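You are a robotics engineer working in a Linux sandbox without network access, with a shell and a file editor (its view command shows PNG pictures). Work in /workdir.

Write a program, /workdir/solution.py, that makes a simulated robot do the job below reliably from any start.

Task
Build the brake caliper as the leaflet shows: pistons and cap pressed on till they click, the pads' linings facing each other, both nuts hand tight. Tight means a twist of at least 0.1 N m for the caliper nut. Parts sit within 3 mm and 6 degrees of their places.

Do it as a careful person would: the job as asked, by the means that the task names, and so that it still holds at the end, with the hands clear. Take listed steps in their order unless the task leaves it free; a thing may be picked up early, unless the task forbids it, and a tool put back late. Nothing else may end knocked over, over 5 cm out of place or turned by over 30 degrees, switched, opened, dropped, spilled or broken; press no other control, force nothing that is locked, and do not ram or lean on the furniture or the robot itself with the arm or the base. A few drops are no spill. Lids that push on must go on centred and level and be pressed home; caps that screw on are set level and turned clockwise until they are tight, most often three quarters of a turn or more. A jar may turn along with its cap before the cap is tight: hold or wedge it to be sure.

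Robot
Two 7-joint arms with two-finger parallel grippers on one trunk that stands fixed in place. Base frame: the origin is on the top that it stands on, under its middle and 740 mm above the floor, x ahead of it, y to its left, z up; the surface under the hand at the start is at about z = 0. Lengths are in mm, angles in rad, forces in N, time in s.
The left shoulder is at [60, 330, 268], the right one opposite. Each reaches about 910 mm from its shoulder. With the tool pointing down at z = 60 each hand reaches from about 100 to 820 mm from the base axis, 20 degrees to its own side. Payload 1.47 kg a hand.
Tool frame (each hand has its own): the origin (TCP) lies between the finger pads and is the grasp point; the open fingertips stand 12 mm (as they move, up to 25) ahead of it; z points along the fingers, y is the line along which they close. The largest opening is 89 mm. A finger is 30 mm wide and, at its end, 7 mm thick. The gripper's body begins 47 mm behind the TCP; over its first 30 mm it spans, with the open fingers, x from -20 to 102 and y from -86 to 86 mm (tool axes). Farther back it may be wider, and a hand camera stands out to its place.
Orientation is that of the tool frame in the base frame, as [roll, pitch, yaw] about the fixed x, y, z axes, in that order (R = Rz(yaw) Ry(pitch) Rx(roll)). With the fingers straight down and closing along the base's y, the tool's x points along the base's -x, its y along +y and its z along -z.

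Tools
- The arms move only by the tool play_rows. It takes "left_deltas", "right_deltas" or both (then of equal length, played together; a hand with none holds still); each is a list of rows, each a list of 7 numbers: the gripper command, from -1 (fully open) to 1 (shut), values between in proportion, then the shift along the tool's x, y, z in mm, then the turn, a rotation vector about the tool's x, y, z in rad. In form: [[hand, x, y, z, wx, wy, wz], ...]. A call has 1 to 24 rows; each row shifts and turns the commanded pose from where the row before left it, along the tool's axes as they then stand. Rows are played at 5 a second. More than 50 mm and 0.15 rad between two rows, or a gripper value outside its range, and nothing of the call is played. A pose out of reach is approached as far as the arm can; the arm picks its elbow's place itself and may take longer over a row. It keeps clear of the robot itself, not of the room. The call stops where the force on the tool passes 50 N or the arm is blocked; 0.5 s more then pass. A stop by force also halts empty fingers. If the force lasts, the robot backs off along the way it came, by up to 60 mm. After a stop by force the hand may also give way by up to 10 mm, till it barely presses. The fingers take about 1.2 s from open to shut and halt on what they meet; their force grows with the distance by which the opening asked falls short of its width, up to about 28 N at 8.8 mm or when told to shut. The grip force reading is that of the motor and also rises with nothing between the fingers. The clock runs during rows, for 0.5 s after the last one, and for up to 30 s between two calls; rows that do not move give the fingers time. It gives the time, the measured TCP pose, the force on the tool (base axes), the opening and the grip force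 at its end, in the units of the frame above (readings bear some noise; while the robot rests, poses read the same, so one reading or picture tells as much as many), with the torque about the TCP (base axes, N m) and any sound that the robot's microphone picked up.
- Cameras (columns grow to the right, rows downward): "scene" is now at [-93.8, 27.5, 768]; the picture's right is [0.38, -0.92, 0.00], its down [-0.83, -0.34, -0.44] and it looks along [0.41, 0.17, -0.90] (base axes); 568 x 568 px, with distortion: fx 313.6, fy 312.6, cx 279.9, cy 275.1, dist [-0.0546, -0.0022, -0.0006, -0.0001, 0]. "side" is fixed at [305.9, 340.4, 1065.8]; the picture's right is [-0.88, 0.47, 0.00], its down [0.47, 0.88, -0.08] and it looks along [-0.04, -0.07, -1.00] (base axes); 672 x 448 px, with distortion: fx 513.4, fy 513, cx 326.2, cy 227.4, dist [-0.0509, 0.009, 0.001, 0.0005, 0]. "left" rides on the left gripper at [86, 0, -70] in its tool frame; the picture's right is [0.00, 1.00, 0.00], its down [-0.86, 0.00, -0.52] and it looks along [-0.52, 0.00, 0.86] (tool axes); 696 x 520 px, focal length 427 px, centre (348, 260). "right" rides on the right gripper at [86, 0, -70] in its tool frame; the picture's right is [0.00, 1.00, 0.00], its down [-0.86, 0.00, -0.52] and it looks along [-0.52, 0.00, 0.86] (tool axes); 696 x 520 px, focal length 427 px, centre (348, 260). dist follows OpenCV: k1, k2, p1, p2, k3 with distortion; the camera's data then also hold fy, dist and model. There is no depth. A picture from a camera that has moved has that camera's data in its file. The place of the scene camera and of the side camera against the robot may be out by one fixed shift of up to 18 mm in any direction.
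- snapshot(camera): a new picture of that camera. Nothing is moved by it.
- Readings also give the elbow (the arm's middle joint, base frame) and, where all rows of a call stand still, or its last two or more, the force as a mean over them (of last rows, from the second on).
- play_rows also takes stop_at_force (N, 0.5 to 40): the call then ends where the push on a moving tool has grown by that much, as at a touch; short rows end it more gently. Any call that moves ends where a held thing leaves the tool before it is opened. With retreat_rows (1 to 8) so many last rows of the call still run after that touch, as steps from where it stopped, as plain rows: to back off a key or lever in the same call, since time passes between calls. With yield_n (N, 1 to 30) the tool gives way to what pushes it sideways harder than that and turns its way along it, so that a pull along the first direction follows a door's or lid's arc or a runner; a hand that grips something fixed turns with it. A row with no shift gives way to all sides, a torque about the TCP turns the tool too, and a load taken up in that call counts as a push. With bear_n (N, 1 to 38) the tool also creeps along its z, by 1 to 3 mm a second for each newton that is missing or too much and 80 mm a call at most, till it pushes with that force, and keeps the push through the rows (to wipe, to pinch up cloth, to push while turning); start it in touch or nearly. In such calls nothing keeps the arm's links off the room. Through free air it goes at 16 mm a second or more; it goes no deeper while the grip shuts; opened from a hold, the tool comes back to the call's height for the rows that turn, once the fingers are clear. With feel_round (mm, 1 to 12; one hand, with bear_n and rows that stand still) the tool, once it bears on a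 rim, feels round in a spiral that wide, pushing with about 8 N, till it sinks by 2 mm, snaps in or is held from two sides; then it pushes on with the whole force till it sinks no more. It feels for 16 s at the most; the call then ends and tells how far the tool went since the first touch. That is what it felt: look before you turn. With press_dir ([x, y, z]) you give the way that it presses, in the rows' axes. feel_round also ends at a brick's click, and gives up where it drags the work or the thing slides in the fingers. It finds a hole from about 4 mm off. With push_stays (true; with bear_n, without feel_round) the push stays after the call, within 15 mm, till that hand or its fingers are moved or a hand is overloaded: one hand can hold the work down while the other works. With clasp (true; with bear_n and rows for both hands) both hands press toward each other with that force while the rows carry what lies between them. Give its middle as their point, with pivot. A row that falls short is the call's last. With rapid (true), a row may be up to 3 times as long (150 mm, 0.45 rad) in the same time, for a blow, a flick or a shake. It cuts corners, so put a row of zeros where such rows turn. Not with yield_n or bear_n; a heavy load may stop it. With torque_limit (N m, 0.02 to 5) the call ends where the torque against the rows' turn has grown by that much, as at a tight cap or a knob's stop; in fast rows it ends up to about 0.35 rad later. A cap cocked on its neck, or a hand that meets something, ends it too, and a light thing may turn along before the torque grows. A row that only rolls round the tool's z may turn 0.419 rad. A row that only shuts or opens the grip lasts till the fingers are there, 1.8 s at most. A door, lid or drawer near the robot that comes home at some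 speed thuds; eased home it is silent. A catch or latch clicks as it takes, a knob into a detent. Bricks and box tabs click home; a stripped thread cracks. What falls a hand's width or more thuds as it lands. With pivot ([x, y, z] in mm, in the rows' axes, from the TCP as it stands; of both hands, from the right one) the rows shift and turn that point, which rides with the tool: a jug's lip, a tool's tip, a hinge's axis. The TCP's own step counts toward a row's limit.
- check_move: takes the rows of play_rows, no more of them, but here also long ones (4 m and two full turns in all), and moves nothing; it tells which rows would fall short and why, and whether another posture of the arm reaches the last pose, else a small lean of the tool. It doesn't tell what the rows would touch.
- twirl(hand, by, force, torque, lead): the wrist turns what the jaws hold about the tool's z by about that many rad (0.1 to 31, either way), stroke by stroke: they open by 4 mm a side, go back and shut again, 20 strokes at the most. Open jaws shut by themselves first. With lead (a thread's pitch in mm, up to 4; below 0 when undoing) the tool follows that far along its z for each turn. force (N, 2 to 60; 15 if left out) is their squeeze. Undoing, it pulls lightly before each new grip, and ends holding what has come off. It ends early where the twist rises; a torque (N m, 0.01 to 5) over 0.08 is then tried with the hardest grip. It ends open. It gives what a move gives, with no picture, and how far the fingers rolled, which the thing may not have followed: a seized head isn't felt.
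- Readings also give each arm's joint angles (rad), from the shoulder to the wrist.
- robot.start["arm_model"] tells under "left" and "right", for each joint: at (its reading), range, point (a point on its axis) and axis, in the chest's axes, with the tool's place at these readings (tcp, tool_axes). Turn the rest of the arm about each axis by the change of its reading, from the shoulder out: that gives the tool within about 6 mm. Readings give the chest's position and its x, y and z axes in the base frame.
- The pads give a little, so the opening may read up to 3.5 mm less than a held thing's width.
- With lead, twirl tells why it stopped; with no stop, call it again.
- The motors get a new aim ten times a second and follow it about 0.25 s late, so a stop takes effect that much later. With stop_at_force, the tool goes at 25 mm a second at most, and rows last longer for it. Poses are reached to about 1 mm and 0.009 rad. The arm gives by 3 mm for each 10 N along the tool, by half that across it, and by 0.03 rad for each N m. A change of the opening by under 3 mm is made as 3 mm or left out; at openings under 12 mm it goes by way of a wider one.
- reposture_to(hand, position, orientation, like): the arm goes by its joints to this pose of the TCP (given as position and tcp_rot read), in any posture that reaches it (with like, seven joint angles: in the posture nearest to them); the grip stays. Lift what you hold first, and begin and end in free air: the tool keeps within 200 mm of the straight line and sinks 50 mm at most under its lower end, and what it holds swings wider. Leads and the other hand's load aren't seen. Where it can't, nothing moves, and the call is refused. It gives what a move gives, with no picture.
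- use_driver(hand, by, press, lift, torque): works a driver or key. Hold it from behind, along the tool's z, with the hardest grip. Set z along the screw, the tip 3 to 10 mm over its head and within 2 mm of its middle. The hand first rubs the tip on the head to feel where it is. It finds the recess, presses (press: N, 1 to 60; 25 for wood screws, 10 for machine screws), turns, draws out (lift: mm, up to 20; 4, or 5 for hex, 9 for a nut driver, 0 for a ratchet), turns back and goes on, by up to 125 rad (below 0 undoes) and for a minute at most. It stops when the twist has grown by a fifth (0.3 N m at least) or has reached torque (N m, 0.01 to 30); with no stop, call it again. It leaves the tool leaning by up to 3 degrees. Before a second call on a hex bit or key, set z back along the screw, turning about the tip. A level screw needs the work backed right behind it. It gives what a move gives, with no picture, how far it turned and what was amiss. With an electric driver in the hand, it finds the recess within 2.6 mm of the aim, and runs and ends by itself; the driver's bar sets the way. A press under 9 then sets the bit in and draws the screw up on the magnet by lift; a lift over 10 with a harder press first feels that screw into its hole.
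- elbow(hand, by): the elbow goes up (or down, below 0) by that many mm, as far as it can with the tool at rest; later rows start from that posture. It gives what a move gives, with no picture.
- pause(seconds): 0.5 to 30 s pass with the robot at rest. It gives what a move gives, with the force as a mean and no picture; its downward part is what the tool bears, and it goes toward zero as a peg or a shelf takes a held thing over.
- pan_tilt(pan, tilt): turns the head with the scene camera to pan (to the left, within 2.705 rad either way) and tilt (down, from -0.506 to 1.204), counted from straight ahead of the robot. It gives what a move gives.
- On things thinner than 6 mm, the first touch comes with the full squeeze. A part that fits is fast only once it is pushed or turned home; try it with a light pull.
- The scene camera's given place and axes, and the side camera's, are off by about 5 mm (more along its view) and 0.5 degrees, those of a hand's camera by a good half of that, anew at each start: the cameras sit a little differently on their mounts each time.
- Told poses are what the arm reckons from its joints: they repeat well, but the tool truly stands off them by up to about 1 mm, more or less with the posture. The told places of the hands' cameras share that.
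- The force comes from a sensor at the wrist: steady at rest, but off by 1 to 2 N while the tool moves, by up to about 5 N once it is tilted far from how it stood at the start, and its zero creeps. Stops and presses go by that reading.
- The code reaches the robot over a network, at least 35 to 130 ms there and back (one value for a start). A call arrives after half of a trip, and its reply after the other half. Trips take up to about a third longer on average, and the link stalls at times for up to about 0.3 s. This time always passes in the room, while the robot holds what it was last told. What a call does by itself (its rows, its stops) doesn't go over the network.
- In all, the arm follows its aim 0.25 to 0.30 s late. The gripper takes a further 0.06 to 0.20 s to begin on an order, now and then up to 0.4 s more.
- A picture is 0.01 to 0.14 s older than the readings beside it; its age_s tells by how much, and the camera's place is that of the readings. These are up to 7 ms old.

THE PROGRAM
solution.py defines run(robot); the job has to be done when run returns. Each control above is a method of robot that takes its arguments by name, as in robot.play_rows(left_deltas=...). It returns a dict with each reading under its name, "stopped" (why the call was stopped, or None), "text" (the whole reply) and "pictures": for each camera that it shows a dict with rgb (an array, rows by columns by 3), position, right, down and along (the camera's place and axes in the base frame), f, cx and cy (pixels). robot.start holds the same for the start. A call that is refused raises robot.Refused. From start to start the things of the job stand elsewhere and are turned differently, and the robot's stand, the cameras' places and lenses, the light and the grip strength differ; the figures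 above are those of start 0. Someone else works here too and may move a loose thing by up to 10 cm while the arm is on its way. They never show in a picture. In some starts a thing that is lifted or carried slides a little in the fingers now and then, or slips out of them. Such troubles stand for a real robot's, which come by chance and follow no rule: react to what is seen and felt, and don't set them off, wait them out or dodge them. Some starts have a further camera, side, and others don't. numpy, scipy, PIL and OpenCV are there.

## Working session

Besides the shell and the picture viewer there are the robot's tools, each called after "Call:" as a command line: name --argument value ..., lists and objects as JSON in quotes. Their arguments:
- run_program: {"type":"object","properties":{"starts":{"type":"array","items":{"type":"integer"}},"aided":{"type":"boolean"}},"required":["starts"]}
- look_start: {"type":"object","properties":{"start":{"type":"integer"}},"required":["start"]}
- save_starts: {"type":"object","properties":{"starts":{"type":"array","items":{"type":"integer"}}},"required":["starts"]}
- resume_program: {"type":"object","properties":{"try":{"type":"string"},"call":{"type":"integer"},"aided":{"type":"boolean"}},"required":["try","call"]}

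Start 0 reads:
time_s: 0.0
left_position: [69.2, 730.5, 313.9]
left_tcp_rot: [-3.141, 0.001, 3.14]
left_force: [0.0, 0.0, 0.0]
left_moment: [0.0, 0.0, 0.0]
left_finger_gap: 88.8
left_grip_force: 0.1
left_joint angles: [-1.515, -0.267, -0.03, 2.072, -0.007, 1.337, 1.599]
left_elbow: [57.2, 302.9, 563.9]
right_position: [390.5, 34.3, 329.4]
right_tcp_rot: [-3.142, 0.0, -3.142]
right_force: [0.0, 0.0, 0.0]
right_moment: [0.0, 0.0, 0.0]
right_finger_gap: 88.8
right_grip_force: 0.1
right_joint angles: [0.763, 0.042, 0.073, 1.702, -0.003, 1.398, -2.304]
right_elbow: [104.1, -283.0, 559.0]
chest position: [0.0, 0.0, 267.9]
chest axes: [[1.0, -0.0002, 0.0], [0.0002, 1.0, 0.0], [0.0, 0.0, 1.0]]
head pan, tilt: [0.393, 1.114]
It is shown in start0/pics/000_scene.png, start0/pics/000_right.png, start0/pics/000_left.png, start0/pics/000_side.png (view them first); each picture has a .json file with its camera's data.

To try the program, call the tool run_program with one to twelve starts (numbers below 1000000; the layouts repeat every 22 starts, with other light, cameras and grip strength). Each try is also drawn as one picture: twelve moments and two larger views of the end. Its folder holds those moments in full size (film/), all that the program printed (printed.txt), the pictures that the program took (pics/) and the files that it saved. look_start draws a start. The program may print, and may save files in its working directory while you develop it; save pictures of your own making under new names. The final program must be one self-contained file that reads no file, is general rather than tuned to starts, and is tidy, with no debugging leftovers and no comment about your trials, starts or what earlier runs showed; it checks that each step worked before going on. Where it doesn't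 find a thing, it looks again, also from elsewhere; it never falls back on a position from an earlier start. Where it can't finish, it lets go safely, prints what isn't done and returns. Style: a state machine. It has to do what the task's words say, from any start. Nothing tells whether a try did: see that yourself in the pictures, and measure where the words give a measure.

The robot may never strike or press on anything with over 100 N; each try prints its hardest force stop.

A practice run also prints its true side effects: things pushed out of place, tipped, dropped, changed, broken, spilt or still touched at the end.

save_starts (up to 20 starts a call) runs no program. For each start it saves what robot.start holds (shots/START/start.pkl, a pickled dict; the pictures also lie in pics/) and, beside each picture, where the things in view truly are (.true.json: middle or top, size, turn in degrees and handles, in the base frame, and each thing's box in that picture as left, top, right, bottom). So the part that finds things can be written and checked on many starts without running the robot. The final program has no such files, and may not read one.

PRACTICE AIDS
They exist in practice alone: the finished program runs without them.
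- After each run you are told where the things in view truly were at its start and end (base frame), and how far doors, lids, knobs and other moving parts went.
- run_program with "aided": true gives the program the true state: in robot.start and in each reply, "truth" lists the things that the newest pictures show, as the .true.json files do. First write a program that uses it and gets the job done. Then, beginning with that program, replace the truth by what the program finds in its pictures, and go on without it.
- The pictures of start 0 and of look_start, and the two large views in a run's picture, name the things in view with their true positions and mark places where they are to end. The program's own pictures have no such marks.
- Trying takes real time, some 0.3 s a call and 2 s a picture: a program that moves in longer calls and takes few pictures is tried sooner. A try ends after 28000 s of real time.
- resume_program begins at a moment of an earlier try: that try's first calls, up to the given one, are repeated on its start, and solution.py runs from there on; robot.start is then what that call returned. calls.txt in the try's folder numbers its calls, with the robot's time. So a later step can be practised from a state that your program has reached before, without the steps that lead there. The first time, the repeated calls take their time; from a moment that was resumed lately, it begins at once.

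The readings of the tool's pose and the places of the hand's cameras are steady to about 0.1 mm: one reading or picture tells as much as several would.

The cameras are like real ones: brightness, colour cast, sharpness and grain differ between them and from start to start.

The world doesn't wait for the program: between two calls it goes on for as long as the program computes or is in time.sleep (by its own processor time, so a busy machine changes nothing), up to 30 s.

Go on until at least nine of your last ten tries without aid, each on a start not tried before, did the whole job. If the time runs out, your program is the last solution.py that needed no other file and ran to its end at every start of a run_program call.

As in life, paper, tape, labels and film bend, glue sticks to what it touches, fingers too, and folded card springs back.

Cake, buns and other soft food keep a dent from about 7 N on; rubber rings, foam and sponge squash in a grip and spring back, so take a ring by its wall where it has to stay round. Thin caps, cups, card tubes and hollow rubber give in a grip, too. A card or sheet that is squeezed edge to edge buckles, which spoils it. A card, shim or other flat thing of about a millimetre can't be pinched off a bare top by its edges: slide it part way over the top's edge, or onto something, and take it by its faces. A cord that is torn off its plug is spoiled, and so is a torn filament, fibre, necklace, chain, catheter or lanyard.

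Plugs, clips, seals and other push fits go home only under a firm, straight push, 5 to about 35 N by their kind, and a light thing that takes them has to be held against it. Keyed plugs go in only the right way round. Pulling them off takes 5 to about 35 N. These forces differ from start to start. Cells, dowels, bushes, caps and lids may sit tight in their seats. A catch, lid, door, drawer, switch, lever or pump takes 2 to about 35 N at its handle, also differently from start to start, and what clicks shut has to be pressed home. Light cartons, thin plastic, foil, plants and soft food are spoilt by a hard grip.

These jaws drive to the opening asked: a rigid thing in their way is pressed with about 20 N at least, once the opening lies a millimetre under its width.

```bash
cd /workdir; ls -laR . | head -50; for f in start0/pics/*.json; do echo $f; cat $f; echo; done
```

```text
.:
total 16
drwxr-xr-x  4 agent agent 4096 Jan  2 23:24 .
drwxr-xr-x 22 root  root  4096 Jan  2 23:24 ..
drwxr-xr-x  2 agent agent 4096 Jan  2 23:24 pics
drwxr-xr-x  3 agent agent 4096 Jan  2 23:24 start0

./pics:
total 8
drwxr-xr-x 2 agent agent 4096 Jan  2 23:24 .
drwxr-xr-x 4 agent agent 4096 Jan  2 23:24 ..

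./start0:
total 12
drwxr-xr-x 3 agent agent 4096 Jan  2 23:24 .
drwxr-xr-x 4 agent agent 4096 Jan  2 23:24 ..
drwxr-xr-x 2 agent agent 4096 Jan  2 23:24 pics

./start0/pics:
total 1764
drwxr-xr-x 2 agent agent   4096 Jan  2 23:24 .
drwxr-xr-x 3 agent agent   4096 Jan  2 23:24 ..
-rw-r--r-- 1 agent agent    192 Jan  1  1970 000_left.json
-rw-r--r-- 1 agent agent 359081 Jan  1  1970 000_left.png
-rw-r--r-- 1 agent agent    190 Jan  1  1970 000_right.json
-rw-r--r-- 1 agent agent 440420 Jan  1  1970 000_right.png
-rw-r--r-- 1 agent agent    273 Jan  1  1970 000_scene.json
-rw-r--r-- 1 agent agent 487401 Jan  1  1970 000_scene.png
-rw-r--r-- 1 agent agent    271 Jan  1  1970 000_side.json
-rw-r--r-- 1 agent agent 490623 Jan  1  1970 000_side.png
start0/pics/000_left.json
{"position": [-15.6, 729.8, 383.3], "right": [0.0021, 1.0, 0.001], "down": [0.8546, -0.0024, 0.5193], "along": [0.5193, -0.0003, -0.8546], "f": 427.0, "cx": 348.0, "cy": 260.0, "age_s": 0.014}
start0/pics/000_right.json
{"position": [303.8, 35.2, 398.9], "right": [0.001, 1.0, 0.0011], "down": [0.8551, -0.0014, 0.5185], "along": [0.5185, 0.0004, -0.8551], "f": 427.0, "cx": 348.0, "cy": 260.0, "age_s": 0.025}
start0/pics/000_scene.json
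{"position": [-93.8, 27.5, 768.0], "right": [0.3831, -0.9237, 0.0], "down": [-0.8286, -0.3436, -0.442], "along": [0.4082, 0.1693, -0.897], "f": 313.6, "cx": 279.9, "cy": 275.1, "fy": 312.6, "dist": [-0.0546, -0.0022, -0.0006, -0.0001, 0], "model": "radial", "age_s": 0.022}
start0/pics/000_side.json
{"position": [305.9, 340.4, 1065.8], "right": [-0.8845, 0.4666, 0.0], "down": [0.465, 0.8814, -0.0827], "along": [-0.0386, -0.0732, -0.9966], "f": 513.4, "cx": 326.2, "cy": 227.4, "fy": 513.0, "dist": [-0.0509, 0.009, 0.001, 0.0005, 0], "model": "radial", "age_s": 0.109}
```

View /workdir/start0/pics/000_scene.png

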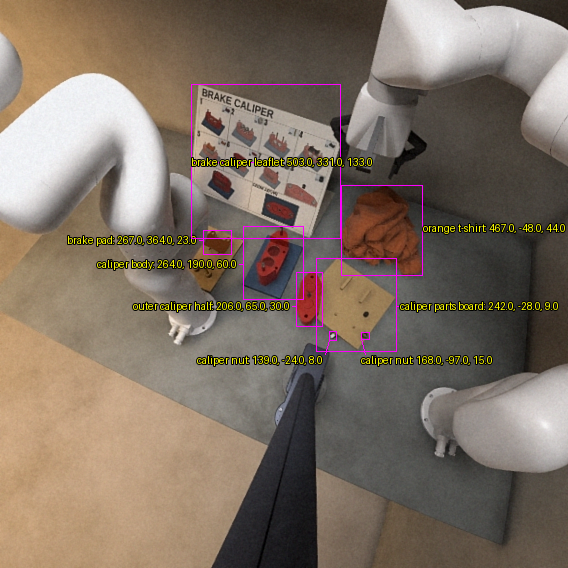

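View /workdir/start0/pics/000_right.png

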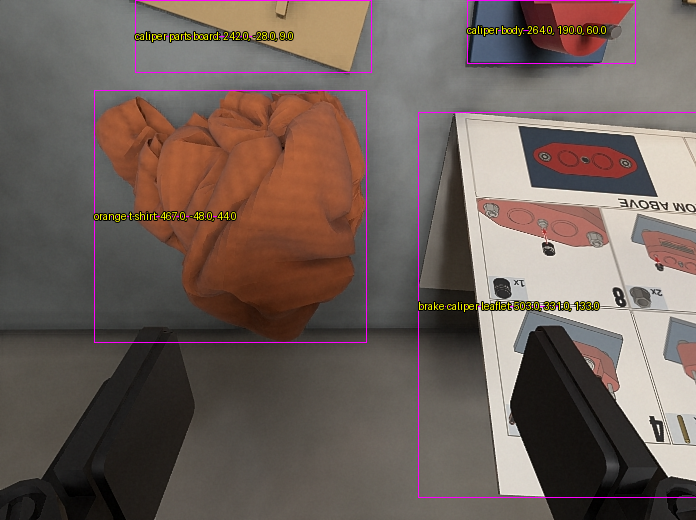

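View /workdir/start0/pics/000_left.png

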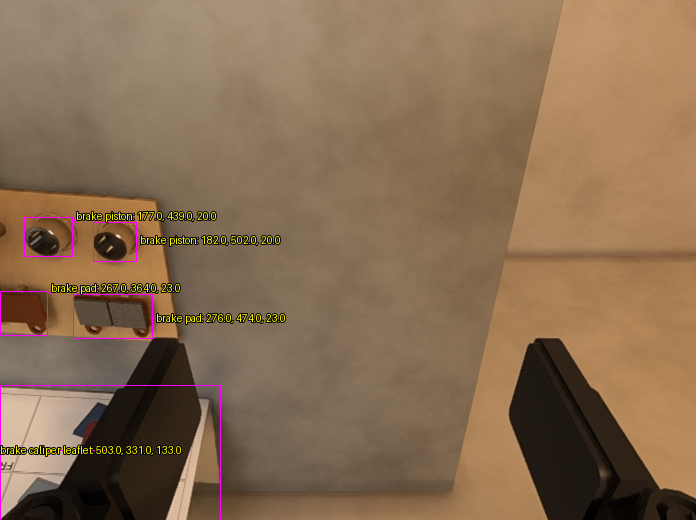

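View /workdir/start0/pics/000_side.png

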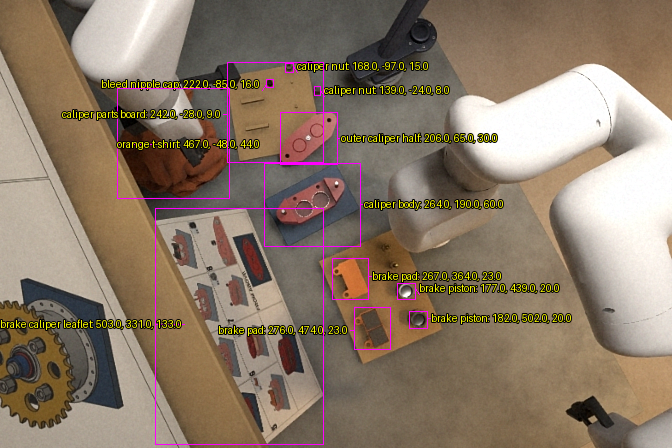

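Call:
save_starts --starts '[0,1,2,3,4,5,6,7,8,9,10,11,12,13,14,15,16,17,18,19]'

```text
shots/0: start.pkl, pics/000_scene.true.json, pics/000_right.true.json, pics/000_left.true.json, pics/000_side.true.json
shots/1: start.pkl, pics/000_scene.true.json, pics/000_right.true.json, pics/000_left.true.json, pics/000_side.true.json
shots/2: start.pkl, pics/000_scene.true.json, pics/000_right.true.json, pics/000_left.true.json, pics/000_side.true.json
shots/3: start.pkl, pics/000_scene.true.json, pics/000_right.true.json, pics/000_left.true.json, pics/000_side.true.json
shots/4: start.pkl, pics/000_scene.true.json, pics/000_right.true.json, pics/000_left.true.json, pics/000_side.true.json
shots/5: start.pkl, pics/000_scene.true.json, pics/000_right.true.json, pics/000_left.true.json, pics/000_side.true.json
shots/6: start.pkl, pics/000_scene.true.json, pics/000_right.true.json, pics/000_left.true.json, pics/000_side.true.json
shots/7: start.pkl, pics/000_scene.true.json, pics/000_right.true.json, pics/000_left.true.json, pics/000_side.true.json
shots/8: start.pkl, pics/000_scene.true.json, pics/000_right.true.json, pics/000_left.true.json, pics/000_side.true.json
shots/9: start.pkl, pics/000_scene.true.json, pics/000_right.true.json, pics/000_left.true.json, pics/000_side.true.json
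shots/10: start.pkl, pics/000_scene.true.json, pics/000_right.true.json, pics/000_left.true.json, pics/000_side.true.json
shots/11: start.pkl, pics/000_scene.true.json, pics/000_right.true.json, pics/000_left.true.json, pics/000_side.true.json
shots/12: start.pkl, pics/000_scene.true.json, pics/000_right.true.json, pics/000_left.true.json, pics/000_side.true.json
shots/13: start.pkl, pics/000_scene.true.json, pics/000_right.true.json, pics/000_left.true.json, pics/000_side.true.json
shots/14: start.pkl, pics/000_scene.true.json, pics/000_right.true.json, pics/000_left.true.json, pics/000_side.true.json
shots/15: start.pkl, pics/000_scene.true.json, pics/000_right.true.json, pics/000_left.true.json, pics/000_side.true.json
shots/16: start.pkl, pics/000_scene.true.json, pics/000_right.true.json, pics/000_left.true.json, pics/000_side.true.json
shots/17: start.pkl, pics/000_scene.true.json, pics/000_right.true.json, pics/000_left.true.json, pics/000_side.true.json
shots/18: start.pkl, pics/000_scene.true.json, pics/000_right.true.json, pics/000_left.true.json, pics/000_side.true.json
shots/19: start.pkl, pics/000_scene.true.json, pics/000_right.true.json, pics/000_left.true.json, pics/000_side.true.json
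```

```bash
cd /workdir; ls -R shots | head -40; cat shots/0/pics/*.true.json | head -300; nproc; free -g; python3 -c "import cv2, scipy, numpy; print(cv2.__version__, scipy.__version__, numpy.__version__)"; pip list 2>/dev/null
```

```text
shots:
0
1
10
11
12
13
14
15
16
17
18
19
2
3
4
5
6
7
8
9

shots/0:
pics
start.pkl

shots/0/pics:
000_left.json
000_left.png
000_left.true.json
000_right.json
000_right.png
000_right.true.json
000_scene.json
000_scene.png
000_scene.true.json
000_side.json
000_side.png
000_side.true.json

{"time_s": 0.0, "things": [{"name": "caliper body", "centre": [264.0, 190.0, 60.0], "size": [170.0, 110.0, 120.0], "yaw": 180.0, "tilt": 0, "foot_top_z": [0.0, 120.0]}, {"name": "brake pad", "centre": [276.0, 474.0, 23.0], "size": [76.0, 52.0, 9.0], "yaw": -95.0, "tilt": 0, "foot_top_z": [18.0, 27.0], "box": [73, 294, 152, 338]}, {"name": "brake pad", "centre": [267.0, 364.0, 23.0], "size": [76.0, 52.0, 9.0], "yaw": 85.0, "tilt": 180, "foot_top_z": [18.0, 27.0], "box": [0, 291, 47, 335]}, {"name": "outer caliper half", "centre": [206.0, 65.0, 30.0], "size": [146.0, 56.0, 36.0], "yaw": 12.0, "tilt": 11, "foot_top_z": [2.0, 59.0]}, {"name": "brake piston", "centre": [182.0, 502.0, 20.0], "size": [32.0, 32.0, 22.0], "yaw": -95.0, "tilt": 0, "foot_top_z": [9.0, 31.0], "box": [93, 222, 136, 261]}, {"name": "caliper nut", "centre": [168.0, -97.0, 15.0], "size": [17.0, 17.0, 12.0], "yaw": 120.0, "tilt": 0, "foot_top_z": [9.0, 21.0]}, {"name": "brake piston", "centre": [177.0, 439.0, 20.0], "size": [32.0, 32.0, 22.0], "yaw": -95.0, "tilt": 0, "foot_top_z": [9.0, 31.0], "box": [24, 217, 72, 256]}, {"name": "caliper nut", "centre": [139.0, -24.0, 8.0], "size": [17.0, 17.0, 12.0], "yaw": 58.0, "tilt": 96, "foot_top_z": [-4.0, 19.0]}, {"name": "bleed nipple cap",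 "centre": [222.0, -85.0, 16.0], "size": [12.0, 12.0, 13.0], "yaw": 9.0, "tilt": 0, "foot_top_z": [9.0, 22.0]}, {"name": "orange t-shirt", "centre": [467.0, -48.0, 44.0], "corners": [[551.0, -149.0, 2.0], [530.0, 28.0, 61.0], [376.0, 23.0, 3.0], [402.0, -195.0, 7.0]], "top_z": 144.0, "own_corners": [[373.0, -56.0, 4.0], [477.0, -29.0, 2.0], [386.0, -177.0, 12.0], [398.0, 12.0, 1.0]], "lies_open": 0.12, "neck": [577.0, -80.0, 5.0]}, {"name": "caliper parts board", "centre": [242.0, -28.0, 9.0], "size": [190.0, 180.0, 18.0], "yaw": -107.0, "tilt": 0, "foot_top_z": [0.0, 18.0]}, {"name": "brake caliper leaflet", "centre": [503.0, 331.0, 133.0], "size": [420.0, 193.0, 265.0], "yaw": -95.0, "tilt": 0, "foot_top_z": [0.0, 265.0], "box": [0, 385, 220, 520]}]}{"time_s": 0.0, "things": [{"name": "caliper body", "centre": [264.0, 190.0, 60.0], "size": [170.0, 110.0, 120.0], "yaw": 180.0, "tilt": 0, "foot_top_z": [0.0, 120.0], "box": [467, 0, 635, 63]}, {"name": "brake pad", "centre": [276.0, 474.0, 23.0], "size": [76.0, 52.0, 9.0], "yaw": -95.0, "tilt": 0, "foot_top_z": [18.0, 27.0]}, {"name": "brake pad", "centre": [267.0, 364.0, 23.0], "size": [76.0, 52.0, 9.0], "yaw": 85.0, "tilt": 180, "foot_top_z": [18.0, 27.0]}, {"name": "outer caliper half", "centre": [206.0, 65.0, 30.0], "size": [146.0, 56.0, 36.0], "yaw": 12.0, "tilt": 11, "foot_top_z": [2.0, 59.0]}, {"name": "brake piston", "centre": [182.0, 502.0, 20.0], "size": [32.0, 32.0, 22.0], "yaw": -95.0, "tilt": 0, "foot_top_z": [9.0, 31.0]}, {"name": "caliper nut", "centre": [168.0, -97.0, 15.0], "size": [17.0, 17.0, 12.0], "yaw": 120.0, "tilt": 0, "foot_top_z": [9.0, 21.0]}, {"name": "brake piston", "centre": [177.0, 439.0, 20.0], "size": [32.0, 32.0, 22.0], "yaw": -95.0, "tilt": 0, "foot_top_z": [9.0, 31.0]}, {"name": "caliper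 nut", "centre": [139.0, -24.0, 8.0], "size": [17.0, 17.0, 12.0], "yaw": 58.0, "tilt": 96, "foot_top_z": [-4.0, 19.0]}, {"name": "bleed nipple cap", "centre": [222.0, -85.0, 16.0], "size": [12.0, 12.0, 13.0], "yaw": 9.0, "tilt": 0, "foot_top_z": [9.0, 22.0]}, {"name": "orange t-shirt", "centre": [467.0, -48.0, 44.0], "corners": [[551.0, -149.0, 2.0], [530.0, 28.0, 61.0], [376.0, 23.0, 3.0], [402.0, -195.0, 7.0]], "top_z": 144.0, "own_corners": [[373.0, -56.0, 4.0], [477.0, -29.0, 2.0], [386.0, -177.0, 12.0], [398.0, 12.0, 1.0]], "lies_open": 0.12, "neck": [577.0, -80.0, 5.0], "box": [94, 90, 366, 342]}, {"name": "caliper parts board", "centre": [242.0, -28.0, 9.0], "size": [190.0, 180.0, 18.0], "yaw": -107.0, "tilt": 0, "foot_top_z": [0.0, 18.0], "box": [135, 0, 371, 72]}, {"name": "brake caliper leaflet", "centre": [503.0, 331.0, 133.0], "size": [420.0, 193.0, 265.0], "yaw": -95.0, "tilt": 0, "foot_top_z": [0.0, 265.0], "box": [418, 112, 696, 497]}]}{"time_s": 0.0, "things": [{"name": "caliper body", "centre": [264.0, 190.0, 60.0], "size": [170.0, 110.0, 120.0], "yaw": 180.0, "tilt": 0, "foot_top_z": [0.0, 120.0], "box": [243, 226, 303, 299]}, {"name": "brake pad", "centre": [276.0, 474.0, 23.0], "size": [76.0, 52.0, 9.0], "yaw": -95.0, "tilt": 0, "foot_top_z": [18.0, 27.0]}, {"name": "brake pad", "centre": [267.0, 364.0, 23.0], "size": [76.0, 52.0, 9.0], "yaw": 85.0, "tilt": 180, "foot_top_z": [18.0, 27.0], "box": [203, 230, 231, 254]}, {"name": "outer caliper half", "centre": [206.0, 65.0, 30.0], "size": [146.0, 56.0, 36.0], "yaw": 12.0, "tilt": 11, "foot_top_z": [2.0, 59.0], "box": [296, 272, 322, 326]}, {"name": "brake piston", "centre": [182.0, 502.0, 20.0], "size": [32.0, 32.0, 22.0], "yaw": -95.0, "tilt": 0, "foot_top_z": [9.0, 31.0]}, {"name": "caliper nut", "centre":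 [168.0, -97.0, 15.0], "size": [17.0, 17.0, 12.0], "yaw": 120.0, "tilt": 0, "foot_top_z": [9.0, 21.0], "box": [361, 332, 369, 339]}, {"name": "brake piston", "centre": [177.0, 439.0, 20.0], "size": [32.0, 32.0, 22.0], "yaw": -95.0, "tilt": 0, "foot_top_z": [9.0, 31.0]}, {"name": "caliper nut", "centre": [139.0, -24.0, 8.0], "size": [17.0, 17.0, 12.0], "yaw": 58.0, "tilt": 96, "foot_top_z": [-4.0, 19.0], "box": [329, 331, 336, 340]}, {"name": "bleed nipple cap", "centre": [222.0, -85.0, 16.0], "size": [12.0, 12.0, 13.0], "yaw": 9.0, "tilt": 0, "foot_top_z": [9.0, 22.0]}, {"name": "orange t-shirt", "centre": [467.0, -48.0, 44.0], "corners": [[551.0, -149.0, 2.0], [530.0, 28.0, 61.0], [376.0, 23.0, 3.0], [402.0, -195.0, 7.0]], "top_z": 144.0, "own_corners": [[373.0, -56.0, 4.0], [477.0, -29.0, 2.0], [386.0, -177.0, 12.0], [398.0, 12.0, 1.0]], "lies_open": 0.12, "neck": [577.0, -80.0, 5.0], "box": [341, 185, 422, 275]}, {"name": "caliper parts board", "centre": [242.0, -28.0, 9.0], "size": [190.0, 180.0, 18.0], "yaw": -107.0, "tilt": 0, "foot_top_z": [0.0, 18.0], "box": [316, 258, 396, 351]}, {"name": "brake caliper leaflet", "centre": [503.0, 331.0, 133.0], "size": [420.0, 193.0, 265.0], "yaw": -95.0, "tilt": 0, "foot_top_z": [0.0, 265.0], "box": [191, 84, 340, 238]}]}{"time_s": 0.0, "things": [{"name": "caliper body", "centre": [264.0, 190.0, 60.0], "size": [170.0, 110.0, 120.0], "yaw": 180.0, "tilt": 0, "foot_top_z": [0.0, 120.0], "box": [264, 163, 360, 246]}, {"name": "brake pad", "centre": [276.0, 474.0, 23.0], "size": [76.0, 52.0, 9.0], "yaw": -95.0, "tilt": 0, "foot_top_z": [18.0, 27.0], "box": [354, 307, 390, 349]}, {"name": "brake pad", "centre": [267.0, 364.0, 23.0], "size": [76.0, 52.0, 9.0], "yaw": 85.0, "tilt": 180, "foot_top_z": [18.0, 27.0], "box": [332, 258,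 368, 299]}, {"name": "outer caliper half", "centre": [206.0, 65.0, 30.0], "size": [146.0, 56.0, 36.0], "yaw": 12.0, "tilt": 11, "foot_top_z": [2.0, 59.0], "box": [280, 112, 337, 164]}, {"name": "brake piston", "centre": [182.0, 502.0, 20.0], "size": [32.0, 32.0, 22.0], "yaw": -95.0, "tilt": 0, "foot_top_z": [9.0, 31.0], "box": [409, 311, 427, 328]}, {"name": "caliper nut", "centre": [168.0, -97.0, 15.0], "size": [17.0, 17.0, 12.0], "yaw": 120.0, "tilt": 0, "foot_top_z": [9.0, 21.0], "box": [285, 63, 293, 72]}, {"name": "brake piston", "centre": [177.0, 439.0, 20.0], "size": [32.0, 32.0, 22.0], "yaw": -95.0, "tilt": 0, "foot_top_z": [9.0, 31.0], "box": [397, 283, 415, 299]}, {"name": "caliper nut", "centre": [139.0, -24.0, 8.0], "size": [17.0, 17.0, 12.0], "yaw": 58.0, "tilt": 96, "foot_top_z": [-4.0, 19.0], "box": [314, 86, 320, 95]}, {"name": "bleed nipple cap", "centre": [222.0, -85.0, 16.0], "size": [12.0, 12.0, 13.0], "yaw": 9.0, "tilt": 0, "foot_top_z": [9.0, 22.0], "box": [266, 79, 273, 87]}, {"name": "orange t-shirt", "centre": [467.0, -48.0, 44.0], "corners": [[551.0, -149.0, 2.0], [530.0, 28.0, 61.0], [376.0, 23.0, 3.0], [402.0, -195.0, 7.0]], "top_z": 144.0, "own_corners": [[373.0, -56.0, 4.0], [477.0, -29.0, 2.0], [386.0, -177.0, 12.0], [398.0, 12.0, 1.0]], "lies_open": 0.12, "neck": [577.0, -80.0, 5.0], "box": [117, 88, 229, 198]}, {"name": "caliper parts board", "centre": [242.0, -28.0, 9.0], "size": [190.0, 180.0, 18.0], "yaw": -107.0, "tilt": 0, "foot_top_z": [0.0, 18.0], "box": [227, 62, 323, 162]}, {"name": "brake caliper leaflet", "centre": [503.0, 331.0, 133.0], "size": [420.0, 193.0, 265.0], "yaw": -95.0, "tilt": 0, "foot_top_z": [0.0, 265.0], "box": [155, 208, 323, 444]}]}2
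               total        used        free      shared  buff/cache   available
Mem:               3           0           3           0           0           3
Swap:              0           0           0
4.12.0 1.16.1 2.3.5
```

Call:
save_starts --starts '[20,21,22,23,24,25,44]'

```text
shots/20: start.pkl, pics/000_scene.true.json, pics/000_right.true.json, pics/000_left.true.json, pics/000_side.true.json
shots/21: start.pkl, pics/000_scene.true.json, pics/000_right.true.json, pics/000_left.true.json, pics/000_side.true.json
shots/22: start.pkl, pics/000_scene.true.json, pics/000_right.true.json, pics/000_left.true.json, pics/000_side.true.json
shots/23: start.pkl, pics/000_scene.true.json, pics/000_right.true.json, pics/000_left.true.json, pics/000_side.true.json
shots/24: start.pkl, pics/000_scene.true.json, pics/000_right.true.json, pics/000_left.true.json, pics/000_side.true.json
shots/25: start.pkl, pics/000_scene.true.json, pics/000_right.true.json, pics/000_left.true.json, pics/000_side.true.json
shots/44: start.pkl, pics/000_scene.true.json, pics/000_right.true.json, pics/000_left.true.json, pics/000_side.true.json
```

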